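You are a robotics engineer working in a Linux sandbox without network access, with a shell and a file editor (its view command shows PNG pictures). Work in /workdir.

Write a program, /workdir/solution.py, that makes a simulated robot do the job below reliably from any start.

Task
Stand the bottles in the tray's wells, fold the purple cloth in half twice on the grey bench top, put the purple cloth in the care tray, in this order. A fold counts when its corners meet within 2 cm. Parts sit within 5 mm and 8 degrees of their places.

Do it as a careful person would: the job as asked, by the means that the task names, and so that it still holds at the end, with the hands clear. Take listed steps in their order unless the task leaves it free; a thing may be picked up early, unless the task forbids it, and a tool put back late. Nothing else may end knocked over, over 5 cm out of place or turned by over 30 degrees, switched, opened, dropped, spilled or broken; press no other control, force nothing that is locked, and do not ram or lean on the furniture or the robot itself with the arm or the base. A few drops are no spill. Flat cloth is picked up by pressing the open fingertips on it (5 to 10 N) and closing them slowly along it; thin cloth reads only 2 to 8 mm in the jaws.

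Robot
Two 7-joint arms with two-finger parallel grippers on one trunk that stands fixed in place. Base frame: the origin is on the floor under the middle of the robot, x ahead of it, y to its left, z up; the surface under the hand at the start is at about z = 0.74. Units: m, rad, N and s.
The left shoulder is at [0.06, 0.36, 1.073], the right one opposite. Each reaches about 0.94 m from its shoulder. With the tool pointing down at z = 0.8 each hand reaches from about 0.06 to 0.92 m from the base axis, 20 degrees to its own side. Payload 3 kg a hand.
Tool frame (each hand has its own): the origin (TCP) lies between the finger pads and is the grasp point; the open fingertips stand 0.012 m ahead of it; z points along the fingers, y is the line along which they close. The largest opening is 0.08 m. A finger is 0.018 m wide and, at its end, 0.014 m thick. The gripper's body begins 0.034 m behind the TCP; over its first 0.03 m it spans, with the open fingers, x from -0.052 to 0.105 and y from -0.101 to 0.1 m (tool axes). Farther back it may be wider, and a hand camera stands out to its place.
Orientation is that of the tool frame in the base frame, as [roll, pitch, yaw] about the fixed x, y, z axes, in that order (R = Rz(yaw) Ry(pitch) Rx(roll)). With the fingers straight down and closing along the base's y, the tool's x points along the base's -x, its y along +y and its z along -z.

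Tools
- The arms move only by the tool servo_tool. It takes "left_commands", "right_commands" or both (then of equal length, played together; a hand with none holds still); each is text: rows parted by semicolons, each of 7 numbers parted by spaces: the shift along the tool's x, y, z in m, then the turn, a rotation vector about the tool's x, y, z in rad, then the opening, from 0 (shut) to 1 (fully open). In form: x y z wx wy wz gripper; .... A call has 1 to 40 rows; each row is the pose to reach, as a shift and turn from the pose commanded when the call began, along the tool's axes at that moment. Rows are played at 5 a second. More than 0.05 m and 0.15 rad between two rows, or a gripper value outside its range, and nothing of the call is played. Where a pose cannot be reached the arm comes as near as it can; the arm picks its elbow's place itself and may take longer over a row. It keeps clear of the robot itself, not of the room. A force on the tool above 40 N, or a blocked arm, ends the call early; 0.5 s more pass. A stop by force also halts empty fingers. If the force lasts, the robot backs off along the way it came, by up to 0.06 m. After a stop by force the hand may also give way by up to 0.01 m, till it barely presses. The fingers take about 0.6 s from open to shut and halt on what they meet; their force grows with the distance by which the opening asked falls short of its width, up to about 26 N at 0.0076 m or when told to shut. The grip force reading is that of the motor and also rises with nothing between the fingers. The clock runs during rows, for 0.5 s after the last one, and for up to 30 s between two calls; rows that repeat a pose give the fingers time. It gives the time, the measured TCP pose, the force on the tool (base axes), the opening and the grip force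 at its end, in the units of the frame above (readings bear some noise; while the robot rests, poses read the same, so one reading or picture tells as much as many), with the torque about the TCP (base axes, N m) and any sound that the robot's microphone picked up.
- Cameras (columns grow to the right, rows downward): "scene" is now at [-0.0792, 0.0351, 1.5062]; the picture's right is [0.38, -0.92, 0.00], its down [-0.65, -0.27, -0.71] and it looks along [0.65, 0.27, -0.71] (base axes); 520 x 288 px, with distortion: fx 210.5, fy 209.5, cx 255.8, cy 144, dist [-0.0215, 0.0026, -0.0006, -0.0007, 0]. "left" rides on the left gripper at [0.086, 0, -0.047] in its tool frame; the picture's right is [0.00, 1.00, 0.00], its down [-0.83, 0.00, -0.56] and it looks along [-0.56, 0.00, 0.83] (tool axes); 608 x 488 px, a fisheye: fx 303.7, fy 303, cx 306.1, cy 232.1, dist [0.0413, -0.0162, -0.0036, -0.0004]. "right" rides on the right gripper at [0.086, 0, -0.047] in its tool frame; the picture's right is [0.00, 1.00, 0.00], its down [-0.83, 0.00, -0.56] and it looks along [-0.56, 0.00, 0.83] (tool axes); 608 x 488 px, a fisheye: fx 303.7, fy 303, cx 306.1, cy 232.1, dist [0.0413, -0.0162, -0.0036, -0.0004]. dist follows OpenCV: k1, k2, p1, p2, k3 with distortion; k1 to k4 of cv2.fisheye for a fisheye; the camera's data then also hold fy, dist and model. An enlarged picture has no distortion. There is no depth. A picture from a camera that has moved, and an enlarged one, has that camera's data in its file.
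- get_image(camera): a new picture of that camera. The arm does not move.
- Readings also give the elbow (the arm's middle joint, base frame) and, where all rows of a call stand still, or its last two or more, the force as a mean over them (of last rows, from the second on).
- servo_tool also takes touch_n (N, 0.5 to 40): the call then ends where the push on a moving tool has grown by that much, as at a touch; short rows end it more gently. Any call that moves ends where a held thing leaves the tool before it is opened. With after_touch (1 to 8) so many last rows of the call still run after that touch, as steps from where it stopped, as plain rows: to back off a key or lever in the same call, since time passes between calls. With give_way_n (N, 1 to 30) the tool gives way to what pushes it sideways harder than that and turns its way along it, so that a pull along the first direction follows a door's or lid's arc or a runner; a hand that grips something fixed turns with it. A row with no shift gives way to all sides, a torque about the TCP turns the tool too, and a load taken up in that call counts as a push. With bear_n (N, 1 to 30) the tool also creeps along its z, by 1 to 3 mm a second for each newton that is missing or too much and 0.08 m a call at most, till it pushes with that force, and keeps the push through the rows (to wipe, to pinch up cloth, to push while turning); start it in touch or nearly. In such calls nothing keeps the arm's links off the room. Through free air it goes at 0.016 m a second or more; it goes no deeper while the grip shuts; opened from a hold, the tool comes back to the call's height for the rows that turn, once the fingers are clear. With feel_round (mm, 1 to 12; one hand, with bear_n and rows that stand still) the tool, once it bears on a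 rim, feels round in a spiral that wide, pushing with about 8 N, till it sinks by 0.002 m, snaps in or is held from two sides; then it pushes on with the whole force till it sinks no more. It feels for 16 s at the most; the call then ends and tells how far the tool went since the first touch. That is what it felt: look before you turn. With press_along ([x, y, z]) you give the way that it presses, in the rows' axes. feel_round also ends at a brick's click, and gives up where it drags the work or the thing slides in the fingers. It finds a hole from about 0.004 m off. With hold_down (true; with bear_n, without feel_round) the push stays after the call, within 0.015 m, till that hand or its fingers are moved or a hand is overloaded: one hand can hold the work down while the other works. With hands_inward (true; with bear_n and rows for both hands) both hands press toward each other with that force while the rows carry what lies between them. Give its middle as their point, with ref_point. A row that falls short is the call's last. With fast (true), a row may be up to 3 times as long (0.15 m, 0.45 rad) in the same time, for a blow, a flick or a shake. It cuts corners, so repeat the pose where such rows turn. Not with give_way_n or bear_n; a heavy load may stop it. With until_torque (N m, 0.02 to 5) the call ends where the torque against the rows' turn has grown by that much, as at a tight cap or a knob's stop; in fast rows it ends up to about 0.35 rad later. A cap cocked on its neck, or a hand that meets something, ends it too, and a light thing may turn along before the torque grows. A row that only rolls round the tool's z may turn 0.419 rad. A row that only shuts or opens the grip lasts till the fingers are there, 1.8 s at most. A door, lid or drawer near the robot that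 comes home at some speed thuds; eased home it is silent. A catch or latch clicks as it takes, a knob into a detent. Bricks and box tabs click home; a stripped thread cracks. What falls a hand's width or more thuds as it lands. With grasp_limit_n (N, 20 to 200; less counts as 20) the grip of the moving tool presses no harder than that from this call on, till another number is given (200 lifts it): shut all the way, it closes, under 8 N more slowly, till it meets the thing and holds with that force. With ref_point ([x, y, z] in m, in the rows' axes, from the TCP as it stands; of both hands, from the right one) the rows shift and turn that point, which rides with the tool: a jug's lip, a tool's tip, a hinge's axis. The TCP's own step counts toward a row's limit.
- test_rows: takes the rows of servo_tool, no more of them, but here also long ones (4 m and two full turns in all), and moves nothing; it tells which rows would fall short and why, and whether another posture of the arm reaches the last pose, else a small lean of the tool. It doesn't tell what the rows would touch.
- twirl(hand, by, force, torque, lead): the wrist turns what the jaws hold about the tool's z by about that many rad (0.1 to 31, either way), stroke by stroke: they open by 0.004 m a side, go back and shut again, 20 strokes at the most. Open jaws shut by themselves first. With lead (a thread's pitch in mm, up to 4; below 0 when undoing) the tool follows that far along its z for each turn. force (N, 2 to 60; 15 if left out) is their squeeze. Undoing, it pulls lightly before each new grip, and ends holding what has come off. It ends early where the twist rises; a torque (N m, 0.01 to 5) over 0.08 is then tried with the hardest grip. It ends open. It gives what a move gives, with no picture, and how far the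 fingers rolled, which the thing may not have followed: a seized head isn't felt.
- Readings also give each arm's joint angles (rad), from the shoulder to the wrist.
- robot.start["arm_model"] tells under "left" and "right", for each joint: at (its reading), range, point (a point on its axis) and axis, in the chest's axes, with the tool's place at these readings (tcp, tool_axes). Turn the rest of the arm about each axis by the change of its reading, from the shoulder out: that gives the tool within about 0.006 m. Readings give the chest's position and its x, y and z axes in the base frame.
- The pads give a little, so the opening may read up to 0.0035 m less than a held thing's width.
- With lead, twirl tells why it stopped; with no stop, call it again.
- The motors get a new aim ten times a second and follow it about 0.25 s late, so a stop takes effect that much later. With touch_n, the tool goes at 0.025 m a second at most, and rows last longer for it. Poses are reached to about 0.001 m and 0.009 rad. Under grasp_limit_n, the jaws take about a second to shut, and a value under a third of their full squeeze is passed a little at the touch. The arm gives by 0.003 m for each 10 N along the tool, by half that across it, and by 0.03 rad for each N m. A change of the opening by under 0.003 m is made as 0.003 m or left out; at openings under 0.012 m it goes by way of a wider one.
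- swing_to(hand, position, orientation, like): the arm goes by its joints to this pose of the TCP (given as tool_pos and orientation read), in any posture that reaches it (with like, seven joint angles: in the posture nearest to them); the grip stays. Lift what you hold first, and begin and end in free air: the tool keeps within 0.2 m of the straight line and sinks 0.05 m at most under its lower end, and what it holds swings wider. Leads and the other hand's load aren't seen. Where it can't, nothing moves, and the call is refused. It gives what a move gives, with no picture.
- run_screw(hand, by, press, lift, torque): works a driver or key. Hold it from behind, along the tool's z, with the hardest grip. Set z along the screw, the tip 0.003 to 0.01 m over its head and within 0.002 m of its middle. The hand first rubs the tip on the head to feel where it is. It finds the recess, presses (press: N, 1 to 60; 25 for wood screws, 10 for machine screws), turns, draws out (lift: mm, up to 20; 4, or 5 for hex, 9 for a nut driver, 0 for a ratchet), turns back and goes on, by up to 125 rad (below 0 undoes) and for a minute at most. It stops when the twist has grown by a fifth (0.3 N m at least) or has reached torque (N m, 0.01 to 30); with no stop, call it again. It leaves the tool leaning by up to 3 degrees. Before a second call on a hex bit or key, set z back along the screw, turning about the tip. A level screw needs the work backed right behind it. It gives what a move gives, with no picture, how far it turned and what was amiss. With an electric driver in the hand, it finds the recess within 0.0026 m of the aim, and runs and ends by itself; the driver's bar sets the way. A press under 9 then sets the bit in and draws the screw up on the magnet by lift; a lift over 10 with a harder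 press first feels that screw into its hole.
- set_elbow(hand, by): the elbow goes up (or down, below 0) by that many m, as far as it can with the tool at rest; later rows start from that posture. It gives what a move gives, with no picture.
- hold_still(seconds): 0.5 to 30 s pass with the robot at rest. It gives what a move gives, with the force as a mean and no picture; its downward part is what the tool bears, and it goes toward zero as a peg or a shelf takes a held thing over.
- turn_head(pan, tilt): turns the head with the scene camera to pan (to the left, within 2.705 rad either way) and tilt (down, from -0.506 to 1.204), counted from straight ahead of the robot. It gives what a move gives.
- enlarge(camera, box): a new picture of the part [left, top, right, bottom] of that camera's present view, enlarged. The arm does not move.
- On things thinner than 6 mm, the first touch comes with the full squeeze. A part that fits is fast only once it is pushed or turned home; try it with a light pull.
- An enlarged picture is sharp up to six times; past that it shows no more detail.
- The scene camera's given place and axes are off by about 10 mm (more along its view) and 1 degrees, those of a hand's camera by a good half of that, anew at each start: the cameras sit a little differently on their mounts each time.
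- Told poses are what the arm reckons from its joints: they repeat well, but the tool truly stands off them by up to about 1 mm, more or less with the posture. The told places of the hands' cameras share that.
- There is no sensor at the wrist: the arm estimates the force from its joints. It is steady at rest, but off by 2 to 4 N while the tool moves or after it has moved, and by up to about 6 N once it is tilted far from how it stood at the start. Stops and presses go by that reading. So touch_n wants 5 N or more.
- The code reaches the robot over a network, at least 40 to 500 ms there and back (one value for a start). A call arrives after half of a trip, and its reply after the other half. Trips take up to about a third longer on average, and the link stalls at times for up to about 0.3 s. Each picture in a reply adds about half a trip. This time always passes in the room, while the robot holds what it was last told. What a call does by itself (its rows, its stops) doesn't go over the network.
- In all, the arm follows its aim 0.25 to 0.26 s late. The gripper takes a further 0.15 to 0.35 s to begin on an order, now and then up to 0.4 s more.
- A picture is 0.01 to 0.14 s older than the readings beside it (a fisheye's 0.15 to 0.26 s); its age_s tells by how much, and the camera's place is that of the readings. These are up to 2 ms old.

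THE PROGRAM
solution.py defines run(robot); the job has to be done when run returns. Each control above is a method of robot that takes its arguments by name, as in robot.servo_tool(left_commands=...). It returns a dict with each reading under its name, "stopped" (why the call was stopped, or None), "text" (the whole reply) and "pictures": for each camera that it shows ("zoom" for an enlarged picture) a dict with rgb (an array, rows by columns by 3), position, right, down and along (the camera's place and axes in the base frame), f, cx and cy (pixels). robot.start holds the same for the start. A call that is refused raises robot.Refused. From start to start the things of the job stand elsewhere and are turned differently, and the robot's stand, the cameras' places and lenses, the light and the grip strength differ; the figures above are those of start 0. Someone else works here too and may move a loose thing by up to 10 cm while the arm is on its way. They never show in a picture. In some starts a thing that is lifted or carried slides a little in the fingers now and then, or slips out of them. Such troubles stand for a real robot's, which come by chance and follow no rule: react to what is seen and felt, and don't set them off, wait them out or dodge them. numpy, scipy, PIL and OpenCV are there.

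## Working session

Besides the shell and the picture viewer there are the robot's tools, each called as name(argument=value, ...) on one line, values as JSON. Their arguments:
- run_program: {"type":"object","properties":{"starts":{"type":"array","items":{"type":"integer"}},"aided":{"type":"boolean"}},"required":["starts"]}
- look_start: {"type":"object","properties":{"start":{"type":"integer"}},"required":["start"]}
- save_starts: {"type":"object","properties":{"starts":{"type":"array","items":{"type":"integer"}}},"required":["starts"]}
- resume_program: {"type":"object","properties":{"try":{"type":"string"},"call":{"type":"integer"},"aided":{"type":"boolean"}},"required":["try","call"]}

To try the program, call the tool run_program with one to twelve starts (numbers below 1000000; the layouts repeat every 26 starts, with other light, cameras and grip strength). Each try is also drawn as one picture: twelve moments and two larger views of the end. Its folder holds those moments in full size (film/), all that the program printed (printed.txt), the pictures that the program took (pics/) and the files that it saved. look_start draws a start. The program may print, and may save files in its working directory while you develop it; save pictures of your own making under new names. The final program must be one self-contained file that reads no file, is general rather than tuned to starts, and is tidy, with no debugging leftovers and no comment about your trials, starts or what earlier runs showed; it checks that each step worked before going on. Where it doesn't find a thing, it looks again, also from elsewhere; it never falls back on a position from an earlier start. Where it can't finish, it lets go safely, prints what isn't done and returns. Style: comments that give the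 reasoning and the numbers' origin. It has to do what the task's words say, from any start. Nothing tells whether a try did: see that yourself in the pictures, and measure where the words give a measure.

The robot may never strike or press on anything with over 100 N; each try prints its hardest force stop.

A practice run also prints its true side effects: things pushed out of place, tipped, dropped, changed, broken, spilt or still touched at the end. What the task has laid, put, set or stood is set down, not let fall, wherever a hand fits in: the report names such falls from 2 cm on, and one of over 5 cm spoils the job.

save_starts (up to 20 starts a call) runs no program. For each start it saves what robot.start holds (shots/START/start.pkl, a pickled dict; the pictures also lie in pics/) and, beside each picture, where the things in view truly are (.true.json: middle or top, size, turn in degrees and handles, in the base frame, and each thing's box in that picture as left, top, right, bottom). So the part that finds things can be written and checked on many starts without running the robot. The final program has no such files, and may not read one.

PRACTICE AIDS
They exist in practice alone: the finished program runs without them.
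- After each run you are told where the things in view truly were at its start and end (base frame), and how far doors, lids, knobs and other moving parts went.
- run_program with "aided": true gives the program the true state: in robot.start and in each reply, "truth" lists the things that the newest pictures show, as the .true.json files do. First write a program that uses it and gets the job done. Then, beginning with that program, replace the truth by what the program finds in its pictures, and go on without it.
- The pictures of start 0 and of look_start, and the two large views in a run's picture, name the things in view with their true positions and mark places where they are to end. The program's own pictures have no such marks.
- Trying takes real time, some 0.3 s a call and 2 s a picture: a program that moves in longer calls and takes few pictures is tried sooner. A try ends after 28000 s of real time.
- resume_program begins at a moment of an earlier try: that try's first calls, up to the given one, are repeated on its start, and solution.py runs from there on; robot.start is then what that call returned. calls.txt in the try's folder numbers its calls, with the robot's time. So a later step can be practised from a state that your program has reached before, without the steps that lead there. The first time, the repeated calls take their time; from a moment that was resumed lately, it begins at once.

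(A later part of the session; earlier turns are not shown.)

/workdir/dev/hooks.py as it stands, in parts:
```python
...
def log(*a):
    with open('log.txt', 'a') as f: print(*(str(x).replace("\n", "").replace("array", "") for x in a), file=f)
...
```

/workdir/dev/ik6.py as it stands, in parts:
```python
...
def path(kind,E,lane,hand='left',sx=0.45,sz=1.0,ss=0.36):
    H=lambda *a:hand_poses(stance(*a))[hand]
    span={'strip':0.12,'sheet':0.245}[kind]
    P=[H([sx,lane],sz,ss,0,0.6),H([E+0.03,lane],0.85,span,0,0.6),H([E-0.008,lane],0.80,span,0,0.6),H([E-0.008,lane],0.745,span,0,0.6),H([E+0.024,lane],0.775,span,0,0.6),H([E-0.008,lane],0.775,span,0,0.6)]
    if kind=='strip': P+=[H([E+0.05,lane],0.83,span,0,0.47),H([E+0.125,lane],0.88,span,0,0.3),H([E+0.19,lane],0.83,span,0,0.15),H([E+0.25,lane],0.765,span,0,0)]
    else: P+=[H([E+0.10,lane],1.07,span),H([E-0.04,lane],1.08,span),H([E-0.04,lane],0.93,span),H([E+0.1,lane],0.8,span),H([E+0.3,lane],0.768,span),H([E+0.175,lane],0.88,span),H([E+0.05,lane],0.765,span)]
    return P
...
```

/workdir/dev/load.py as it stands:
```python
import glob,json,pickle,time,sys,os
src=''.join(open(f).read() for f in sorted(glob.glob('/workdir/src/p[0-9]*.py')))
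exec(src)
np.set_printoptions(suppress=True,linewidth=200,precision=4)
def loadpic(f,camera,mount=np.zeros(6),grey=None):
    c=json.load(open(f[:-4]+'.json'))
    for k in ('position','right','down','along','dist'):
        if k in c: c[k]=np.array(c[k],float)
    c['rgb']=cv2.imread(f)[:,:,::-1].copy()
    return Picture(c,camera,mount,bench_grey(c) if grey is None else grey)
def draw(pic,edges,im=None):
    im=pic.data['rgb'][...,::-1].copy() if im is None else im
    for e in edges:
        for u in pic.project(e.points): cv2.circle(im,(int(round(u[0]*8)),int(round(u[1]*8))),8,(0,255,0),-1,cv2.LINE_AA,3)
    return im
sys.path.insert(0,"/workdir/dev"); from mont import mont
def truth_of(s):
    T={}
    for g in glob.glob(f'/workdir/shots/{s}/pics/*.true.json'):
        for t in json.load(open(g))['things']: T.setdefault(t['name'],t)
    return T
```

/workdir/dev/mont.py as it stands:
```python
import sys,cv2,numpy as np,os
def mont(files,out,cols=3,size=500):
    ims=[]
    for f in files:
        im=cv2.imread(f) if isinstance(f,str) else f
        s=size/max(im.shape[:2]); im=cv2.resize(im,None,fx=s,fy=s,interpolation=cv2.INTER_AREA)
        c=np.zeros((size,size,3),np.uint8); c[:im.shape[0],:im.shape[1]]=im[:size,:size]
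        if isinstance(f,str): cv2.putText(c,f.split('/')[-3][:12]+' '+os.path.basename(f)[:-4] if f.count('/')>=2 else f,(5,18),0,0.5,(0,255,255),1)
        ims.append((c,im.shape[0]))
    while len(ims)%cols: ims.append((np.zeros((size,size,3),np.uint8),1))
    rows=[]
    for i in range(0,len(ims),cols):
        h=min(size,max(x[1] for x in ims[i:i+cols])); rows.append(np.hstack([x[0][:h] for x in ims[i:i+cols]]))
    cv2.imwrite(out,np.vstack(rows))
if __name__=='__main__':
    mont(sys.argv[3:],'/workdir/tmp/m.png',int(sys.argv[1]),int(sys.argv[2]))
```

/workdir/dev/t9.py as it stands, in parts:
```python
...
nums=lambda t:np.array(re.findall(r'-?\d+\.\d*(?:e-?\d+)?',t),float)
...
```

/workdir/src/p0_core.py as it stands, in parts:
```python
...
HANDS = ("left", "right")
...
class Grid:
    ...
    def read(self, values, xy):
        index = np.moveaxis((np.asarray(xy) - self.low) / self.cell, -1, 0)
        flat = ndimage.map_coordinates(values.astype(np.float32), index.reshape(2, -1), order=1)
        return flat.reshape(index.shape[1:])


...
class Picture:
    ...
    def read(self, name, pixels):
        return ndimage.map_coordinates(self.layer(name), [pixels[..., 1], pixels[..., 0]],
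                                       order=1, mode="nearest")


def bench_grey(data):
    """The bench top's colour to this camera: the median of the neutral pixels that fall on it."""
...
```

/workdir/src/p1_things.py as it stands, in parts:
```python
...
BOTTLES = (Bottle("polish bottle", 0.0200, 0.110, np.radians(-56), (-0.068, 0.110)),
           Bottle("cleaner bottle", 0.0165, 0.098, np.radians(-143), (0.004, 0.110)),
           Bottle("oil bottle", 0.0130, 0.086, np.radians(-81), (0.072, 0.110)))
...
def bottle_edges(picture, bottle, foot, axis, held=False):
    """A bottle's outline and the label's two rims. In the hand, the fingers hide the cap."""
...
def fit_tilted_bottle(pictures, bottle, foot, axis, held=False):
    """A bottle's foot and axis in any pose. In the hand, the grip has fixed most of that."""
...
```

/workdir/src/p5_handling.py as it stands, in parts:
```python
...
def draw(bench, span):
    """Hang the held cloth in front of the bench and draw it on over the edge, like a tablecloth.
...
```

View /workdir/tmp/m.png

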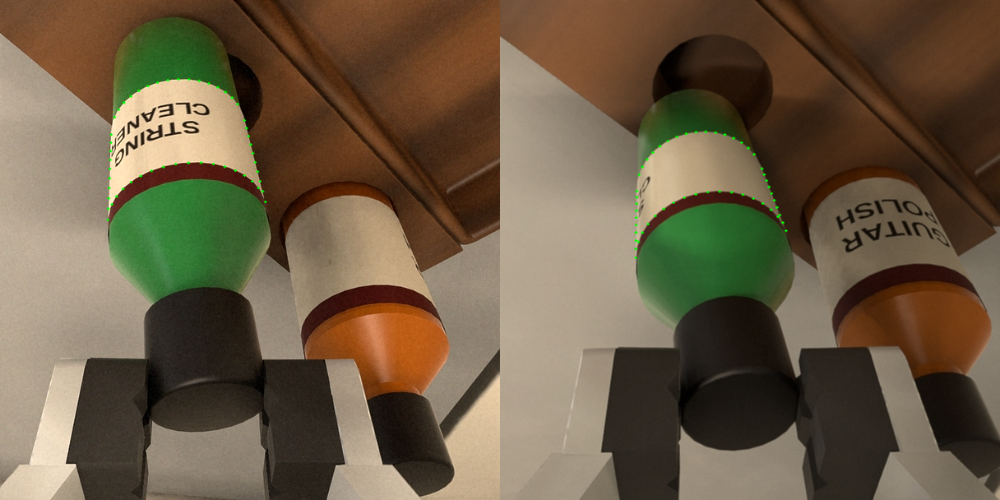

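```bash
cd /workdir && grep -H "^SETBACK" runs/05[3-8]*/log.txt | sed 's/#[0-9]*$//; s/row [0-9]*/row N/; s/at [0-9]* N/at X N/' | cut -c6-150 | sort | uniq -c | sed 's/log.txt:SETBACK//'; cat dev/fs.py; python3 dev/fs.py 058; python3 dev/fs.py 055
```

```text
     53 053_start2/ a hand fell short of its pose 
      1 053_start3/ stopped in row N (left hand): the held thing left the tool; the commanded pose is now the measured one 
      1 053_start3/ the fallen oil bottle can't be made out 
      5 055_start28/ a hand fell short of its pose 
      5 055_start28/ stopped in row N (left hand): the arm was blocked (arm near the other arm); the commanded pose is now the measured on
      1 055_start28/ the cleaner bottle would not go into its well 
      1 055_start28/ the oil bottle would not go into its well 
      1 055_start30/ stopped in row N (right hand): the force on the tool passed its limit at X N (the readings are from after the stop) (
      2 055_start30/ stopped in row N (right hand): the force on the tool passed its limit at X N (the readings are from after the stop); 
      1 055_start32/ the oil bottle is not where it was seen 
      4 055_start34/ a hand fell short of its pose 
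      6 055_start34/ stopped in row N (left hand): the arm was blocked (arm near the other arm); the commanded pose is now the measured on
      1 055_start34/ the oil bottle would not go into its well 
      3 055_start47/ a hand fell short of its pose 
      1 055_start47/ row N steps farther than a row can; nothing moved 
      3 055_start47/ stopped in row N (left hand): the held thing left the tool; the commanded pose is now the measured one 
      1 055_start47/ the oil bottle would not go into its well 
      1 055_start47/ the polish bottle is not where it was seen 
      3 055_start47/ the polish bottle would not go into its well 
      2 056_start22/ a hand fell short of its pose
      1 056_start22/ stopped in row N (left hand): the arm was blocked (arm near the other arm); the commanded pose is now the measured on
      1 056_start22/2 a hand fell short of its pose
      8 058_start27/ stopped in row N (right hand): the force on the tool passed its limit at X N (the readings are from after the stop); 
      1 058_start28/ stopped in row N (left hand): the force on the tool passed its limit at X N (the readings are from after the stop); t
      7 058_start29/ the corner to fold onto can't be seen 
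      8 058_start33/ no hand can get at the fallen cleaner bottle 
      1 058_start37/ the corner to fold onto can't be seen 
      1 058_start47/ the polish bottle is not where it was seen 
# fold statistics from aided logs
import glob,re,sys,ast,numpy as np
np.set_printoptions(suppress=True,linewidth=200,precision=0)
def C(l):
    m=re.search(r'(\[\[-?\d+,-?\d+,-?\d+\].*?\]\]) gaps',l); return np.array(ast.literal_eval(m.group(1))) if m else None
for d in sorted(sum((glob.glob(f'/workdir/runs/{g}*') for g in sys.argv[1:]),[])):
    try: L=[l for l in open(d+'/log.txt') if not l.startswith('  #')]
    except: continue
    for i,l in enumerate(L):
        if l.startswith('fold_sheet') or l.startswith('fold_strip'):
            prev=[x for x in L[max(0,i-12):i] if x.startswith(('MID','LETGO'))]
            nxt=[x for x in L[i:i+6] if x.startswith('VIEW')]
            if len(prev)<3 or not nxt or C(prev[-1]) is None or C(nxt[0]) is None: continue
            m1,m2,lg=[C(x) for x in prev[-3:]]; fin=C(nxt[0])
            if m1 is None: continue
            up=np.argsort(-m1[:,2])[:2]; lo=[k for k in range(4) if k not in up]
            way=-1 if 'sheet' in l else 1
            out=[]
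            if way<0:
                up=sorted(up,key=lambda k:-m1[k,1]); lo=sorted(lo,key=lambda k:-m1[k,1])
                for u,w in zip(up,lo):
                    out.append('creep %3d %3d %3d | long %3d side %3d dz %3d'%(way*(m2[w,0]-m1[w,0]),way*(lg[w,0]-m2[w,0]),way*(fin[w,0]-lg[w,0]),way*(fin[u,0]-fin[w,0]),fin[u,1]-fin[w,1],fin[u,2]-fin[w,2]))
            else:
                a=fin[up].mean(0)-fin[lo].mean(0)
                out.append('creep %3d %3d %3d | long %3d side %3d dz %3d'%((m2-m1)[lo,0].mean(),(lg-m2)[lo,0].mean(),(fin-lg)[lo,0].mean(),*a))
                D=np.linalg.norm(fin[:,None]-fin[None],axis=2); out.append('max %2d'%D.max())
                last=[x for x in L[i:] if x.startswith('VIEW')][-1]; c=C(last); out.append('end %2d'%np.linalg.norm(c[:,None]-c[None],axis=2).max())
            print(d.split('/')[-1].ljust(12),l[:10],'  ||  '.join(out),re.search(r'rect \d+ x \d+',nxt[0]).group(0))
058_start28  fold_sheet creep   1   0   0 | long  -3 side  -4 dz   4  ||  creep   1   0   0 | long   1 side   3 dz   3 rect 150 x 298
058_start28  fold_strip creep   4   0   0 | long   1 side   1 dz   3  ||  max  5  ||  end  8 rect 151 x 153
058_start29  fold_sheet creep   3   0  -1 | long  -7 side  -4 dz   2  ||  creep   1   0   0 | long   4 side   4 dz   0 rect 150 x 298
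058_start29  fold_sheet creep   3   0   0 | long  -7 side  -7 dz   6  ||  creep   2   0   0 | long  -2 side   7 dz   1 rect 151 x 305
058_start29  fold_sheet creep   3   0  -1 | long   2 side  -5 dz   1  ||  creep   4   0   0 | long  -9 side   2 dz   9 rect 152 x 301
058_start29  fold_sheet creep   4   0  -1 | long  -1 side  -4 dz   4  ||  creep   2   0   0 | long  -2 side   3 dz   1 rect 151 x 301
058_start29  fold_sheet creep   1   0   1 | long   3 side  -4 dz   2  ||  creep   5   0   0 | long   0 side   3 dz   0 rect 149 x 300
058_start29  fold_sheet creep   5   0   0 | long  -6 side  -9 dz   0  ||  creep  -2   0   2 | long  -5 side  -3 dz  34 rect 158 x 300
058_start29  fold_sheet creep   0   0   1 | long   3 side  -5 dz   7  ||  creep   2   0  -1 | long   1 side   3 dz   6 rect 149 x 304
058_start30  fold_sheet creep   1   0   0 | long   2 side  -8 dz  11  ||  creep   1   0   0 | long  -2 side  -3 dz   3 rect 149 x 304
058_start30  fold_strip creep   2   0   0 | long   2 side  -1 dz   4  ||  max  8  ||  end 10 rect 152 x 152
058_start34  fold_sheet creep   4   0   0 | long  -5 side  -5 dz   1  ||  creep   0   0   0 | long  -3 side   7 dz   1 rect 151 x 302
058_start34  fold_strip creep   4   0   0 | long   2 side  -2 dz   4  ||  max  9  ||  end  8 rect 153 x 154
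058_start37  fold_sheet creep   1   0   0 | long   0 side  -1 dz   2  ||  creep   1   0   0 | long  -1 side   8 dz  -1 rect 150 x 298
058_start37  fold_sheet creep   1   0   0 | long  -3 side  -4 dz   3  ||  creep   7   0  -1 | long  -6 side   4 dz   6 rect 152 x 305
058_start37  fold_strip creep   4   0   0 | long  -1 side   2 dz   8  ||  max 15  ||  end 12 rect 152 x 155
058_start38  fold_sheet creep   1   0   0 | long  -2 side  -3 dz   3  ||  creep   1   0   0 | long  -2 side   4 dz   7 rect 150 x 300
058_start38  fold_strip creep   0   0   0 | long   4 side  -1 dz   8  ||  max 12  ||  end 10 rect 148 x 156
058_start40  fold_sheet creep   0   0   0 | long  -4 side   0 dz   1  ||  creep   7   0   0 | long  -8 side   3 dz   1 rect 151 x 302
058_start40  fold_strip creep  -1   0   0 | long   2 side  -1 dz   3  ||  max  8  ||  end 18 rect 152 x 154
058_start47  fold_sheet creep   2   0   0 | long  -5 side  -4 dz   1  ||  creep   0   0   0 | long   3 side   2 dz   1 rect 149 x 302
058_start47  fold_strip creep   5   0   0 | long  -2 side   0 dz   3  ||  max  7  ||  end 10 rect 152 x 153
055_start28  fold_sheet creep   0   4   0 | long   0 side -11 dz   7  ||  creep   1   1   0 | long  -6 side  14 dz   3 rect 152 x 297
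055_start32  fold_sheet creep   0   1   0 | long  -5 side  -2 dz   3  ||  creep   0   3   1 | long  -6 side   7 dz  -1 rect 152 x 304
055_start32  fold_strip creep   0   2   0 | long   4 side  -3 dz   0  ||  max 11  ||  end  8 rect 152 x 156
055_start34  fold_sheet creep   0   3  -1 | long  -1 side   1 dz   4  ||  creep   0   1   0 | long   0 side   6 dz   0 rect 151 x 297
055_start35  fold_sheet creep   0   0   0 | long  -6 side  -8 dz   6  ||  creep   0   3   0 | long   0 side   5 dz   1 rect 151 x 299
055_start35  fold_strip creep   1   4   0 | long   2 side  -2 dz   3  ||  max  9  ||  end 12 rect 154 x 155
055_start39  fold_sheet creep   0  -4   0 | long   0 side -10 dz -11  ||  creep   5  17   0 | long -19 side  -4 dz   3 rect 157 x 305
055_start39  fold_strip creep   5   1   1 | long   5 side  -3 dz   0  ||  max 26  ||  end 28 rect 155 x 162
055_start48  fold_sheet creep   0   4   2 | long  -1 side  -5 dz   4  ||  creep   0   6   0 | long -10 side  -2 dz   8 rect 150 x 302
055_start48  fold_strip creep   2  -3   0 | long   8 side  -8 dz   3  ||  max 16  ||  end 20 rect 149 x 156
```

```bash
cd /workdir && for s in 058_start40 058_start28 058_start30 058_start34 058_start37 058_start38 058_start47 055_start48; do echo == $s; grep -v '^  #' runs/$s/log.txt | tail -6 | grep "VIEW\|TOOK\|LETGO" | cut -c1-230; done; python3 dev/mont.py 4 350 $(for s in 058_start40 058_start28 058_start30 058_start34 058_start37 058_start38 058_start47 055_start48; do ls runs/$s/snap??.png | tail -1; done)
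```

```text
== 058_start40
VIEW v10 #317 f2 t=651 area 0.27 rect 151 x 153 fill 0.97 [[282,-21,1],[281,-26,2],[280,-23,6],[284,-19,5]] gaps 5 5 6 5 6 8
TOOK [([ 0.293, -0.023,  0.774])] [0.0032] [[287,-20,42],[287,-27,42],[283,-24,49],[287,-19,43]] gaps 7 9 9 1 9 8
LETGO [([0.474, 0.324, 0.789])] [0.0032] [[469,324,57],[472,318,58],[468,320,65],[468,325,58]] gaps 7 8 9 2 9 8
VIEW v11 #336 f2 t=702 area 0.28 rect 153 x 163 fill 0.95 [[446,305,7],[445,296,8],[445,306,11],[447,314,10]] gaps 9 10 8 10 4 18
== 058_start28
VIEW v11 #301 f2 t=519 area 0.27 rect 150 x 154 fill 0.98 [[280,-12,-4],[281,-13,4],[279,-10,1],[283,-11,1]] gaps 8 5 4 6 5 4
TOOK [([ 0.292, -0.012,  0.773])] [0.0032] [[286,-11,41],[285,-13,45],[284,-10,45],[287,-10,40]] gaps 5 3 6 2 5 6
LETGO [([0.49 , 0.427, 0.789])] [0.0032] [[485,427,58],[485,425,62],[483,429,62],[485,428,57]] gaps 4 4 5 1 5 6
VIEW v12 #320 f2 t=564 area 0.27 rect 151 x 155 fill 0.97 [[457,425,6],[464,424,11],[460,427,9],[461,427,8]] gaps 9 5 1 5 5 5
== 058_start30
VIEW v12 #302 f2 t=679 area 0.27 rect 151 x 152 fill 0.98 [[331,76,3],[334,70,8],[333,72,-3],[334,69,3]] gaps 8 11 7 8 7 5
TOOK [([0.341, 0.078, 0.774])] [0.0032] [[333,77,43],[334,70,43],[335,72,38],[335,69,39]] gaps 7 5 3 9 7 4
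LETGO [([0.602, 0.395, 0.789])] [0.0032] [[602,389,59],[609,390,58],[609,390,53],[613,390,55]] gaps 7 5 4 12 9 5
VIEW v13 #321 f2 t=728 area 0.28 rect 154 x 154 fill 0.98 [[603,366,11],[609,369,15],[609,363,6],[609,366,11]] gaps 8 11 6 6 8 5
== 058_start34
VIEW v10 #278 f2 t=564 area 0.27 rect 152 x 154 fill 0.98 [[281,-11,-2],[282,-10,5],[280,-3,5],[282,-8,1]] gaps 7 7 7 4 11 4
TOOK [([ 0.292, -0.004,  0.774])] [0.0032] [[287,-11,40],[285,-11,45],[284,-4,45],[286,-8,42]] gaps 5 7 5 4 9 4
LETGO [([0.639, 0.326, 0.789])] [0.0032] [[648,328,57],[647,326,61],[642,322,61],[644,325,57]] gaps 5 6 5 5 9 5
VIEW v11 #297 f2 t=612 area 0.28 rect 155 x 155 fill 0.98 [[667,305,6],[663,309,11],[661,303,12],[664,304,9]] gaps 8 6 4 4 9 5
== 058_start37
VIEW v21 #504 f2 t=1007 area 0.27 rect 150 x 156 fill 0.97 [[335,-19,3],[332,-21,-4],[332,-25,16],[335,-19,4]] gaps 8 20 14 1 15 9
TOOK [([ 0.342, -0.024,  0.774])] [0.0032] [[338,-18,39],[337,-22,40],[333,-26,48],[336,-19,42]] gaps 4 10 10 4 13 4
LETGO [([0.681, 0.38 , 0.789])] [0.0032] [[683,371,55],[685,380,56],[687,378,64],[683,371,57]] gaps 9 8 11 2 12 9
VIEW v22 #523 f2 t=1054 area 0.28 rect 159 x 161 fill 0.93 [[706,366,10],[713,373,6],[711,374,17],[704,366,11]] gaps 11 11 12 2 12 12
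== 058_start38
VIEW v11 #319 f2 t=595 area 0.26 rect 151 x 152 fill 0.96 [[381,1,13],[382,-3,-2],[384,0,0],[382,3,4]] gaps 16 4 5 9 13 8
TOOK [([ 0.394, -0.   ,  0.773])] [0.0031] [[384,2,49],[387,-2,42],[388,1,42],[386,3,45]] gaps 9 3 4 5 8 6
LETGO [([0.579, 0.296, 0.789])] [0.0031] [[575,289,66],[582,290,59],[578,291,58],[575,290,61]] gaps 10 4 4 5 9 7
VIEW v12 #338 f2 t=638 area 0.25 rect 153 x 153 fill 0.91 [[572,267,16],[573,267,6],[569,271,7],[569,269,10]] gaps 10 6 4 7 10 6
== 058_start47
VIEW v10 #317 f2 t=553 area 0.27 rect 150 x 153 fill 0.98 [[429,-2,-1],[434,-3,5],[431,-2,3],[434,2,0]] gaps 8 4 6 6 4 7
TOOK [([0.442, 0.   , 0.774])] [0.0031] [[436,0,43],[437,-2,44],[435,-1,46],[437,2,41]] gaps 2 3 6 3 3 5
LETGO [([0.587, 0.452, 0.789])] [0.0031] [[583,452,59],[584,450,60],[582,451,61],[584,455,57]] gaps 2 2 6 4 2 6
VIEW v11 #336 f2 t=596 area 0.28 rect 154 x 156 fill 0.98 [[552,449,6],[561,448,11],[556,450,10],[557,454,8]] gaps 10 5 5 7 6 8
== 055_start48
VIEW v17 #438 f2 t=949 area 0.27 rect 149 x 156 fill 0.96 [[431,70,9],[435,76,5],[433,63,4],[429,62,4]] gaps 8 13 4 10 9 15
TOOK [([0.442, 0.069, 0.772])] [0.003] [[432,71,48],[436,78,42],[436,65,42],[435,64,43]] gaps 10 13 2 9 9 14
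LETGO [([0.639, 0.358, 0.788])] [0.003] [[633,353,64],[629,359,58],[640,352,58],[642,349,59]] gaps 9 13 4 11 9 16
VIEW v18 #456 f2 t=992 area 0.28 rect 152 x 162 fill 0.96 [[618,333,14],[615,341,9],[624,331,13],[624,323,13]] gaps 10 14 8 12 6 21
```

View /workdir/tmp/m.png

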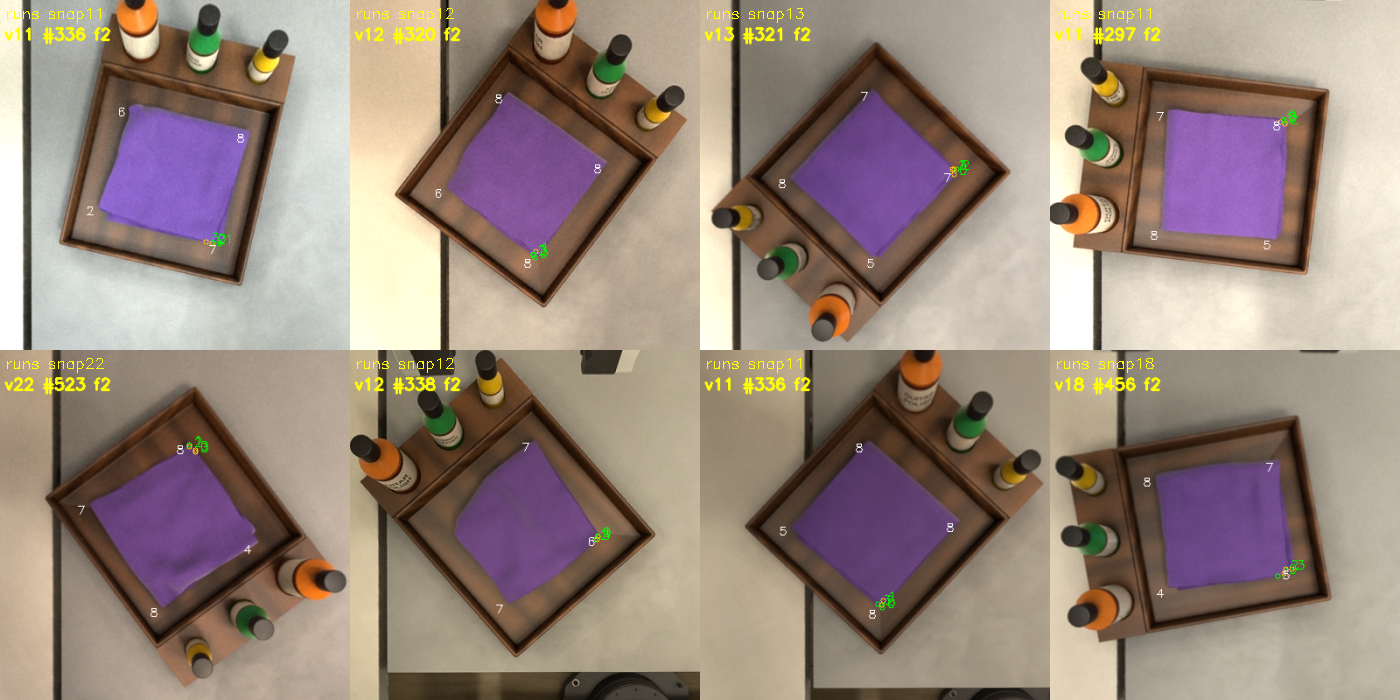

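```bash
cd /workdir && cat > dev/t11.py <<'E'
import glob,re,ast,numpy as np
R={1:[],2:[]}
for f in sorted(glob.glob('/workdir/runs/0[45]*/log.txt')):
    for l in open(f):
        m=re.match(r'VIEW v\d+ #\d+ f(\d) .*rect (\d+) x (\d+) fill ([\d.]+) (\[\[.*\]\]) gaps',l)
        if m and m.group(1)!='0':
            c=np.array(ast.literal_eval(m.group(5))); k=int(m.group(1)); D=np.linalg.norm(c[:,None]-c[None],axis=2)
            g=D.max() if k==2 else min(max(D[0,1],D[2,3]),max(D[1,2],D[3,0]))
            D2=np.linalg.norm((c[:,None]-c[None])[...,:2],axis=2); g2=D2.max() if k==2 else min(max(D2[0,1],D2[2,3]),max(D2[1,2],D2[3,0]))
            R[k].append((int(m.group(2)),int(m.group(3)),float(m.group(4)),g,g2,f.split('/')[3],c[:,0].min()))
for k in (1,2):
    print('fold',k,len(R[k]))
    key=0 if k==1 else 1
    for v in sorted(set(r[key] for r in R[k])):
        print(v,' '.join('%d'%r[4] for r in sorted(R[k],key=lambda r:r[4]) if r[key]==v))
E
python3 dev/t11.py
```

```text
fold 1 112
148 5 6
149 5 5 5 6 6 6 6 6 6 6 7 8 8 8 9 9 9 9 9 9 9 9 9 9 9 9 9 10 10 10
150 4 4 5 5 5 5 5 5 5 6 6 7 7 7 7 8 8 8 8 8 9 9 9 10 10 10
151 4 5 5 6 6 6 7 7 7 8 8 8 8 8 9 9 9 10 10 10 10
152 7 7 8 8 9 9 9 10 10 13 13 13 13 14 14 15
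153 9 14
154 8
156 3 8
157 3 15 19
158 2 10 20 20 20
159 24
160 25
163 12
165 22
fold 2 71
152 3 6 7 7
153 4 4 4 5 6 6 6 7 7 7 7
154 4 4 6 7 7 7 7 8 9
155 6 6 6 7 7 8 9 12 13 13
156 6 6 7 8 8 8 9 9 9 10 10 10 11 13 13 13 15 15 16
157 7 9 10
159 10 11
160 16 19
161 8 11
162 16 19 20 26
163 18 26 26
166 28
167 14
```

```bash
cd /workdir && grep -v '^  #' runs/058_start27/log.txt | sed -n 1,60p | cut -c1-220 | grep -v "stands_in\|spot_tray"; n=$(grep -n SETBACK runs/058_start27/log.txt | head -1 | cut -d: -f1); sed -n $((n-14)),$((n+3))p runs/058_start27/log.txt | cut -c1-250; ls runs/058_start27
```

```text
fit_mounts ([0.688 0.412 1.676]) -> ([0.688 0.409 1.695], {left: [-0.001 -0.    -0.001 -0.005 -0.005 -0.   ], right: [ 0.006  0.004  0.004  0.014  0.01  -0.004]}, 0.8469)
spot_bottle (pol) -> ([ 0.608 -0.14   0.74 ], [0. 0. 1.])
spot_bottle (cle) -> ([ 0.736 -0.104  0.74 ], [0. 0. 1.])
spot_bottle (oil) -> ([0.544 0.224 0.74 ], [0. 0. 1.])
KNOCKED polish bottle
KNOCKED cleaner bottle
KNOCKED oil bottle
spot_bottle (pol) -> ([ 0.622 -0.153  0.76 ], [0.949 0.315 0.   ])
spot_bottle (cle) -> ([ 0.756 -0.096  0.74 ], [0. 0. 1.])
spot_bottle (oil) -> ([0.536 0.226 0.753], [-0.072 -0.997  0.   ])
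fit_tilted_bottle (pol, [ 0.622 -0.153  0.76 ], [0.949 0.315 0.   ]) -> ([ 0.627 -0.147  0.745], [0.954 0.251 0.165], 0.3977)
fit_tilted_bottle (pol, [ 0.674 -0.135  0.74 ], [0. 0. 1.]) -> ([ 0.656 -0.145  0.732], [0.444 0.271 0.854], 0.1534)
relay_place (pol) -> [ 0.676 -0.036]
CAN right False [ 0.725 -0.121  0.763  0.257 -0.     0.   ] [ 0.676 -0.036  0.855  0.484  1.405  0.   ]
CAN right True [ 0.725 -0.121  0.763  0.257 -0.     0.   ] [ 0.676 -0.036  0.855  0.084  1.405  0.   ]
plan_righting (pol, [ 0.627 -0.147  0.745], [0.954 0.251 0.165]) -> (right, [ 0.725 -0.121  0.763  0.257 -0.     0.   ], [ 0.676 -0.036  0.843  0.084  1.405  0.   ])
SETBACK stopped in row 5 (right hand): the force on the tool passed its limit at 47 N (the readings are from after the stop); the commanded pose is now the measured one #66
spot_bottle (pol) -> ([ 0.627 -0.168  0.76 ], [0.887 0.462 0.   ])
spot_bottle (cle) -> ([ 0.756 -0.096  0.74 ], [0. 0. 1.])
spot_bottle (oil) -> ([0.536 0.226 0.753], [-0.072 -0.997  0.   ])
fit_tilted_bottle (pol, [ 0.627 -0.168  0.76 ], [0.887 0.462 0.   ]) -> ([ 0.628 -0.147  0.743], [0.949 0.257 0.181], 0.3920)
fit_tilted_bottle (pol, [ 0.676 -0.143  0.74 ], [0. 0. 1.]) -> ([ 0.66  -0.151  0.755], [0.214 0.131 0.968], 0.1193)
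relay_place (pol) -> [ 0.676 -0.036]
CAN right False [ 0.725 -0.121  0.762  0.265 -0.     0.   ] [ 0.676 -0.036  0.855  0.484  1.389  0.   ]
CAN right True [ 0.725 -0.121  0.762  0.265 -0.     0.   ] [ 0.676 -0.036  0.855  0.084  1.389  0.   ]
plan_righting (pol, [ 0.628 -0.147  0.743], [0.949 0.257 0.181]) -> (right, [ 0.725 -0.121  0.762  0.265 -0.     0.   ], [ 0.676 -0.036  0.843  0.084  1.389  0.   ])
SETBACK stopped in row 5 (right hand): the force on the tool passed its limit at 46 N (the readings are from after the stop); the commanded pose is now the measured one #85
spot_bottle (pol) -> ([ 0.622 -0.153  0.76 ], [0.949 0.315 0.   ])
spot_bottle (cle) -> ([ 0.756 -0.096  0.74 ], [0. 0. 1.])
spot_bottle (oil) -> ([0.548 0.225 0.753], [-0.23  -0.973  0.   ])
fit_tilted_bottle (pol, [ 0.622 -0.153  0.76 ], [0.949 0.315 0.   ]) -> ([ 0.619 -0.145  0.76 ], [0.974 0.222 0.037], 0.4034)
fit_tilted_bottle (pol, [ 0.674 -0.135  0.74 ], [0. 0. 1.]) -> ([ 0.665 -0.147  0.733], [0.208 0.361 0.909], 0.1250)
relay_place (pol) -> [ 0.676 -0.036]
CAN right False [ 0.719 -0.122  0.764  3.366  0.25   0.   ] [ 0.676 -0.036  0.855  3.284 -1.284  0.   ]
CAN right False [ 0.719 -0.122  0.764  3.366  0.25   0.   ] [ 0.676 -0.036  0.855  3.684 -1.284  0.   ]
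CAN right False [ 0.719 -0.122  0.764  3.366  0.25   0.   ] [ 0.676 -0.036  0.855  2.884 -1.284  0.   ]
CAN right False [ 0.719 -0.122  0.764  3.366  0.25   0.   ] [ 0.676 -0.036  0.855  2.684 -1.284  0.   ]
CAN right False [ 0.719 -0.122  0.764  3.366  0.25   0.   ] [ 0.676 -0.036  0.855  2.284 -1.284  0.   ]
CAN right False [ 0.719 -0.122  0.764  0.224 -0.25   0.   ] [ 0.676 -0.036  0.855  0.484  1.284  0.   ]
CAN right True [ 0.719 -0.122  0.764  0.224 -0.25   0.   ] [ 0.676 -0.036  0.855  0.084  1.284  0.   ]
plan_righting (pol, [ 0.619 -0.145  0.76 ], [0.974 0.222 0.037]) -> (right, [ 0.719 -0.122  0.764  0.224 -0.25   0.   ], [ 0.676 -0.036  0.843  0.084  1.284  0.   ])
SETBACK stopped in row 4 (right hand): the force on the tool passed its limit at 54 N (the readings are from after the stop); the commanded pose is now the measured one #108
  #57 t=106.2 l p=[0.3999, 0.5804, 1.1001] F=[1.2, -0.2, 1.1] w=0.0798 q=[0.3, -0.7, -0.8, 2.4, -0.5, 1.2, -0.2]   
  #58 t=108.8 r p=[0.6419, -0.1272, 0.9501] F=[0.3, 2.0, 1.6] w=0.0798 q=[-0.1, 0.4, 0.6, 2.0, -0.4, 0.8, 0.9]   
  #59 enlarge right
  #60 t=112.2 r p=[0.6544, -0.163, 0.9507] F=[2.6, 2.0, -0.8] w=0.0798 q=[-0.4, 0.5, 0.8, 2.0, -0.4, 0.8, -0.4]   
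  #61 enlarge right
fit_tilted_bottle (pol, [ 0.622 -0.153  0.76 ], [0.949 0.315 0.   ]) -> ([ 0.627 -0.147  0.745], [0.954 0.251 0.165], 0.3977)
fit_tilted_bottle (pol, [ 0.674 -0.135  0.74 ], [0. 0. 1.]) -> ([ 0.656 -0.145  0.732], [0.444 0.271 0.854], 0.1534)
  #62 t=116.9 r p=[0.4002, -0.5806, 1.1005] F=[2.1, 2.5, 0.2] w=0.0798 q=[-1.0, -0.5, 0.4, 2.5, 0.2, 1.2, -0.7]   
relay_place (pol) -> [ 0.676 -0.036]
CAN right False [ 0.725 -0.121  0.763  0.257 -0.     0.   ] [ 0.676 -0.036  0.855  0.484  1.405  0.   ]
CAN right True [ 0.725 -0.121  0.763  0.257 -0.     0.   ] [ 0.676 -0.036  0.855  0.084  1.405  0.   ]
plan_righting (pol, [ 0.627 -0.147  0.745], [0.954 0.251 0.165]) -> (right, [ 0.725 -0.121  0.763  0.257 -0.     0.   ], [ 0.676 -0.036  0.843  0.084  1.405  0.   ])
  #65 t=122.6 r p=[0.7251, -0.1215, 0.8322] F=[1.1, 2.9, -0.1] w=0.044 q=[-0.2, 0.9, 0.7, 1.5, -0.6, 0.9, 0.4]   
  #66 t=124.2 r p=[0.7323, -0.1182, 0.7916] F=[1.1, 0.2, 2.5] w=0.044 q=[-0.1, 1.0, 0.6, 1.5, -0.7, 0.8, 0.4]  stopped in row 5 (right hand): the force on the tool passed its limit at 47 N (the reading 
SETBACK stopped in row 5 (right hand): the force on the tool passed its limit at 47 N (the readings are from after the stop); the commanded pose is now the measured one #66
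  #67 t=125.6 l p=[0.3997, 0.5804, 1.1001] F=[0.8, 0.1, 0.6] w=0.044 q=[0.3, -0.7, -0.8, 2.4, -0.5, 1.2, -0.2]   
  #67 t=125.6 r p=[0.7315, -0.1185, 0.792] F=[1.3, 0.8, 1.8] w=0.044 q=[-0.1, 1.0, 0.6, 1.5, -0.7, 0.8, 0.4]   
  #68 t=127.2 l p=[0.3997, 0.5804, 1.1001] F=[0.3, 1.0, 0.0] w=0.044 q=[0.3, -0.7, -0.8, 2.4, -0.5, 1.2, -0.2]   
calls.txt
film
film.png
log.txt
pics
printed.txt
solution.py
```

```bash
cd /workdir && cat > dev/t12.py <<'E'
exec(open('/workdir/dev/t9.py').read().split("if __name__")[0])
def lying_cases(run):
    L=open(run+'/log.txt').read().splitlines(); zs=sorted(glob.glob(run+'/pics/*_zoom.png'),key=lambda f:int(os.path.basename(f).split('_')[0])); k=-1; out=[]
    m=[l for l in L if l.startswith('fit_mounts')][-1]
    mount={h:nums(m.split(h+':')[1])[:6] for h in HANDS}
    grey={h:bench_grey(loadpic(sorted(glob.glob(run+f'/pics/*_{h}.png'))[1],h).data) for h in HANDS}
    for i,l in enumerate(L):
        if 'enlarge' in l and l.startswith('  #'):
            k+=1
            if i+2<len(L) and L[i+2].startswith('fit_tilted') and L[i+1].startswith('fit_tilted'):
                h=l.split()[-1]; b=[b for b in BOTTLES if b.name[:3] in L[i+1][:24]][0]; n=nums(L[i+1].split('->')[0])
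                out.append(([loadpic(zs[j],h,mount[h],grey[h]) for j in (k-1,k)],b,n[:3],n[3:6],L[i+1]))
    return out
if __name__=='__main__':
    ims=[]
    for run,idx in (('058_start27',(0,2)),('058_start31',(0,1)),('058_start36',(0,)),('058_start33',(0,))):
        C=lying_cases('/workdir/runs/'+run); print(run,len(C))
        for i in idx:
            if i>=len(C): continue
            P,b,foot,axis,l=C[i]
            f,a,s=fit_tilted_bottle(P,b,foot,axis); print(b.name,f,a,s)
            for p in P:
                im=np.clip(p.data['rgb'][...,::-1]*(200/p.grey.mean()),0,255).astype(np.uint8)
                ims.append(cv2.resize(draw(p,bottle_edges(p,b,f,a),im),(380,380)))
    while len(ims)%4: ims.append(0*ims[0])
    cv2.imwrite('/workdir/tmp/m.png',np.vstack([np.hstack(ims[i:i+4]) for i in range(0,len(ims),4)]))
E
python3 dev/t12.py
```

```text
058_start27 8
polish bottle [ 0.6266 -0.1467  0.7456] [0.9539 0.2509 0.1645] 0.4090909090909091
polish bottle [ 0.6181 -0.145   0.7607] [0.9745 0.2224 0.0297] 0.4659090909090909
058_start31 3
polish bottle [ 0.4959 -0.0966  0.761 ] [-0.9931 -0.1172 -0.0084] 0.6193181818181818
cleaner bottle [ 0.6195 -0.0871  0.7558] [-0.6388 -0.7692  0.0195] 0.6875
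058_start36 2
polish bottle [ 0.6902 -0.1067  0.7631] [ 0.2449 -0.9691 -0.0307] 0.6704545454545454
058_start33 9
polish bottle [ 0.5944 -0.1497  0.7598] [-0.217   0.976   0.0169] 0.6647727272727273
```

View /workdir/tmp/m.png

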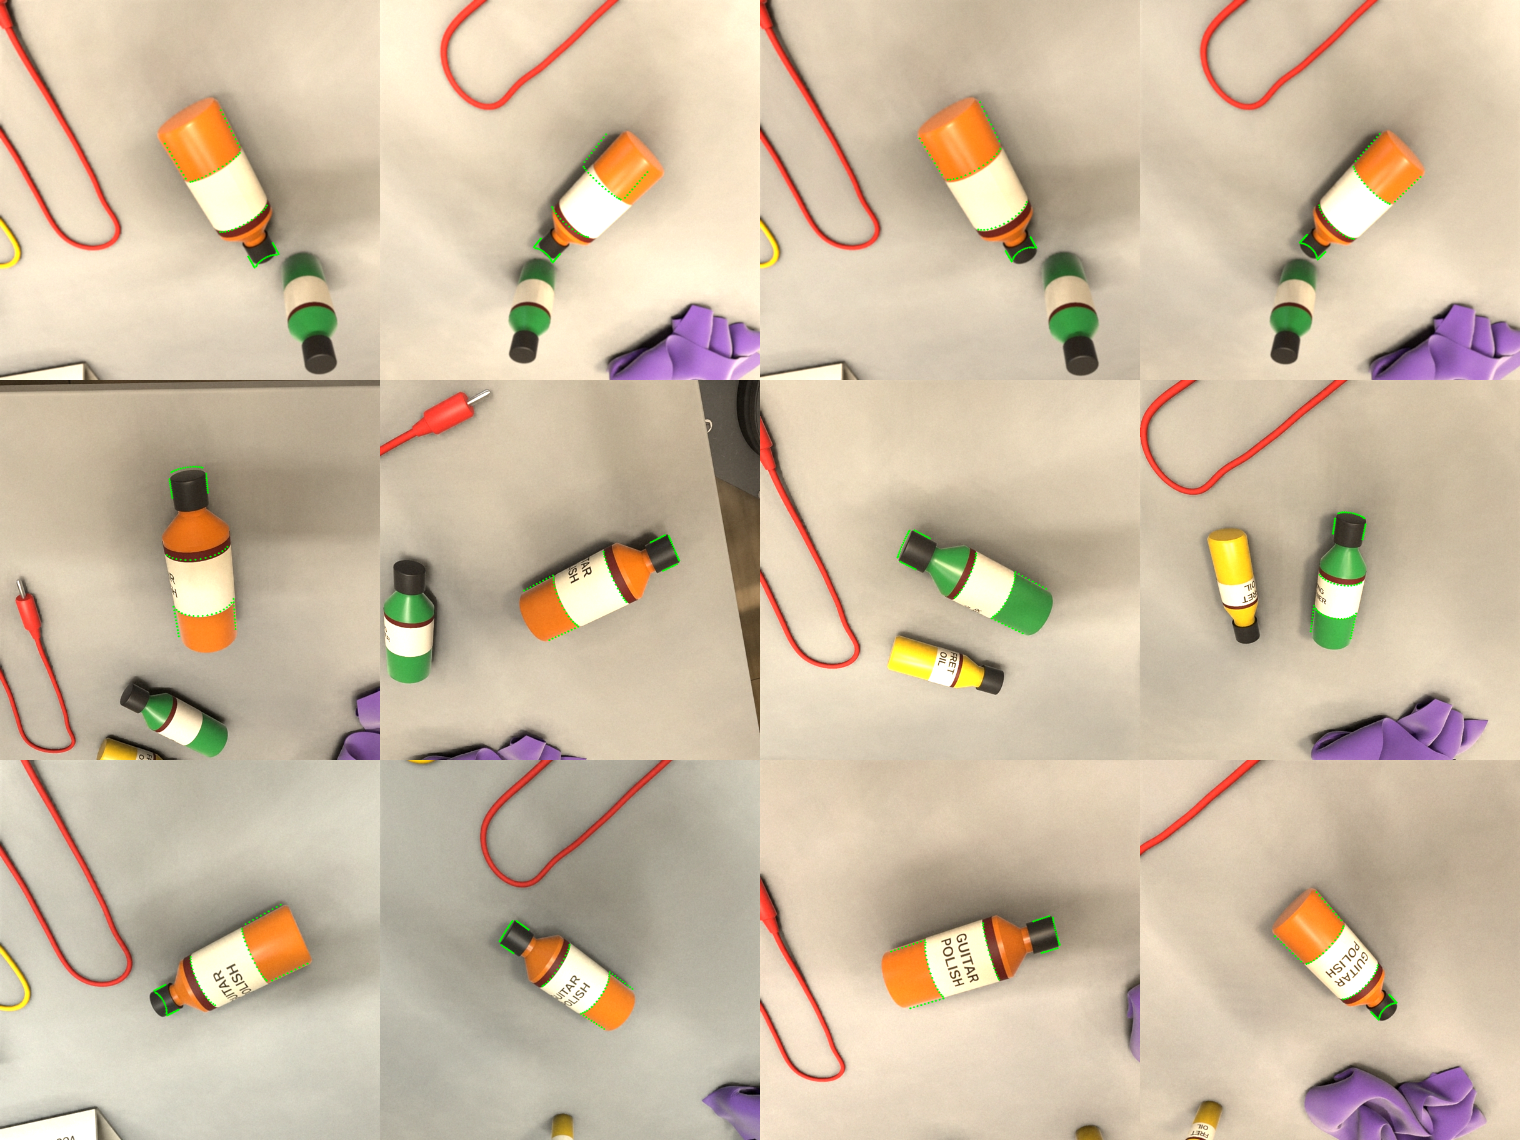

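```bash
cd /workdir && grep -h "^CARRY left" runs/05[58]*/log.txt | python3 -c "
import sys,ast
for l in sys.stdin:
    z=ast.literal_eval(l[l.index('['):]); print(len(z),sum(v>=45 for v in z),max(z),end=' | ')
"; echo; cat dev/e8.py; grep -A12 "left the tool" runs/055_start47/log.txt runs/053_start3/log.txt | grep -v "  #\|stands\|spot_tray" | cut -c1-200 | head -30; grep -B1 "left the tool" runs/055_start47/log.txt runs/053_start3/log.txt | grep "  #\|CARRY" | cut -c1-170
```

```text
20 5 45 | 15 9 45 | 15 8 45 | 15 9 45 | 25 5 45 | 25 4 45 | 25 5 45 | 22 7 45 | 28 5 45 | 20 5 45 | 35 7 45 | 34 9 45 | 28 9 45 | 28 8 45 | 28 9 45 | 22 16 75 | 22 5 45 | 19 4 45 | 30 6 45 | 26 9 98 | 33 5 45 | 36 11 45 | 36 10 45 | 36 11 45 | 36 10 45 | 36 11 45 | 18 10 45 | 17 9 45 | 18 10 45 | 27 8 45 | 22 5 45 | 22 4 45 | 22 5 45 | 19 5 45 | 19 4 45 | 34 17 75 | 33 18 75 | 32 22 75 | 20 5 45 | 15 9 45 | 3 3 45 | 25 5 45 | 29 10 75 | 22 20 75 | 26 9 45 | 34 9 45 | 40 9 45 | 38 9 45 | 25 9 45 | 25 7 45 | 24 5 45 | 22 5 45 | 35 7 45 | 34 9 45 | 28 9 45 | 28 5 45 | 19 5 45 | 11 0 15 | 27 5 45 | 22 5 45 | 22 5 45 | 28 5 45 | 34 10 45 | 35 10 45 | 32 14 75 | 32 6 45 | 32 12 45 | 19 5 45 | 36 11 45 | 27 8 45 | 22 5 45 | 
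def run(robot):
    rig,bench,cloth=restore(robot)
    for k in range(STEPS):
        try:
            if cloth.advance(): break
        except Setback as e:
            print('SETBACK',e); log('SETBACK',e); break
    else: cloth.view()
runs/055_start47/log.txt:SETBACK stopped in row 25 (left hand): the held thing left the tool; the commanded pose is now the measured one #104
--
runs/055_start47/log.txt:SETBACK stopped in row 5 (left hand): the held thing left the tool; the commanded pose is now the measured one #223
--
runs/055_start47/log.txt:SETBACK stopped in row 19 (left hand): the held thing left the tool; the commanded pose is now the measured one #301
--
runs/053_start3/log.txt:SETBACK stopped in row 11 (left hand): the held thing left the tool; the commanded pose is now the measured one #86
runs/055_start47/log.txt-CARRY left polish bottle [15, 15, 15, 15, 15, 15, 15, 15, 15, 15, 15, 15, 15, 15, 15, 15, 15, 15, 15, 15, 15, 25, 45, 45, 45, 45, 45, 25, 15, 25,
runs/055_start47/log.txt:  #104 t=190.7 l p=[0.5835, 0.332, 0.8886] F=[-1.2, -0.3, 0.4] w=0.0 q=[-0.9, 0.4, 0.9, 2.3, -0.5, 0.7, 0.4]  stopped in row 25 (left hand): the 
runs/055_start47/log.txt-CARRY left oil bottle [15, 15, 15, 15, 15, 15, 15, 15, 15, 15, 15, 15, 15, 15, 15, 15, 25, 45, 45, 45, 45, 45]
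runs/055_start47/log.txt:  #223 t=370.4 l p=[0.626, -0.002, 0.8343] F=[-0.2, -0.5, 0.8] w=0.0 q=[-1.6, -1.4, 1.8, 1.6, 1.4, 1.3, -0.1]  stopped in row 5 (left hand): the 
runs/055_start47/log.txt-CARRY left oil bottle [45, 45, 45, 45, 25, 15, 15, 15, 15, 15, 15, 15, 15, 15, 15, 15, 15, 15, 15]
runs/055_start47/log.txt:  #301 t=507.6 l p=[0.5888, -0.0118, 0.8339] F=[0.0, -0.7, 0.6] w=0.0 q=[0.2, 0.7, 0.4, 1.8, -0.4, 0.7, 0.8]  stopped in row 19 (left hand): the 
runs/053_start3/log.txt-CARRY left oil bottle [15, 15, 15, 15, 15, 15, 15, 15, 25, 45, 45, 45, 45, 25, 15, 15, 15, 15, 15, 15, 15, 25, 45, 45, 45, 45, 45]
runs/053_start3/log.txt:  #86 t=138.1 l p=[0.7843, 0.168, 0.8647] F=[0.7, -0.4, 0.8] w=0.0 q=[0.2, 0.9, 0.1, 1.3, -0.1, 1.0, 0.2]  stopped in row 11 (left hand): the held
```

```bash
cd /workdir && python3 - <<'E'
import glob,re
n=bad=0
for f in sorted(glob.glob('runs/05[358]*/log.txt')):
    done=set(); L=open(f).read().splitlines()
    for i,l in enumerate(L):
        m=re.match(r'set_in_well \((\w+).*-> True',l)
        if m: done.add(m.group(1))
        m=re.match(r'stands_in_well .*, (\w+)\) -> (\w+)',l)
        if m and m.group(1) in done:
            n+=1
            if m.group(2)=='False': bad+=1; print(f,l,L[i+1])
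print(n,bad)
E
cat dev/st.py; grep -n "bottles" dev/state.py dev/h2.py dev/e8.py | cut -c1-160
```

```text
runs/055_start47/log.txt stands_in_well ([0.677 0.435 3.947], pol) -> False spot_bottle (pol) -> ([0.82  0.416 0.74 ], [0. 0. 1.])
runs/058_start28/log.txt stands_in_well ([0.577 0.419 4.064], pol) -> False spot_bottle (pol) -> ([0.716 0.408 0.74 ], [0. 0. 1.])
runs/058_start47/log.txt stands_in_well ([0.677 0.436 3.957], pol) -> False spot_bottle (pol) -> ([0.82  0.416 0.74 ], [0. 0. 1.])
184 3
# usage: st.py RUN VIEWNO STEPS [START]  -> dev/state.py, prints the call to resume from
import sys,glob,pickle,zlib,base64,re
d=glob.glob(f'/workdir/runs/{sys.argv[1]}*')[0]
raw=open(f'{d}/state{int(sys.argv[2]):02d}.pkl','rb').read(); S=pickle.loads(raw)
open('/workdir/dev/state.py','w').write(f'''
import zlib,base64
STATE=pickle.loads(zlib.decompress(base64.b64decode({base64.b64encode(zlib.compress(raw))!r})))
def restore(robot):
    rig=Rig(Spy(robot)); bench=Bench(rig); S=STATE
    rig.mount,rig.grey=S['mount'],S['grey']; bench.tray,bench.edge,bench.lane,bench.bare,bench.cloth=(S[k] for k in ('tray','edge','lane','bare','cloth'))
    bench.bottles={{b:on_tray(bench.tray,b.well) for b in BOTTLES}}
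    for h in HANDS: rig.look(h)
    cloth=Cloth(bench); cloth.__dict__.update(S['C'])
    cloth.last=globals().get(S['C'].get('last') or '')
    return rig,bench,cloth
STEPS={sys.argv[3]}
''')
calls=[l for l in open(d+'/calls.txt').read().splitlines() if l.strip()]
last=int(re.match(r'\s*(\d+)',calls[-1]).group(1))
own=max(int(m) for m in re.findall(r'^  #(\d+) ',open(d+'/log.txt').read(),re.M))
print(d.split('/')[-1],'resume at',last-own+S['n'])
dev/state.py:7:    bench.bottles={b:on_tray(bench.tray,b.well) for b in BOTTLES}
dev/h2.py:66:    bench.bottles={b:on_tray(bench.tray,b.well) for b in BOTTLES}
```

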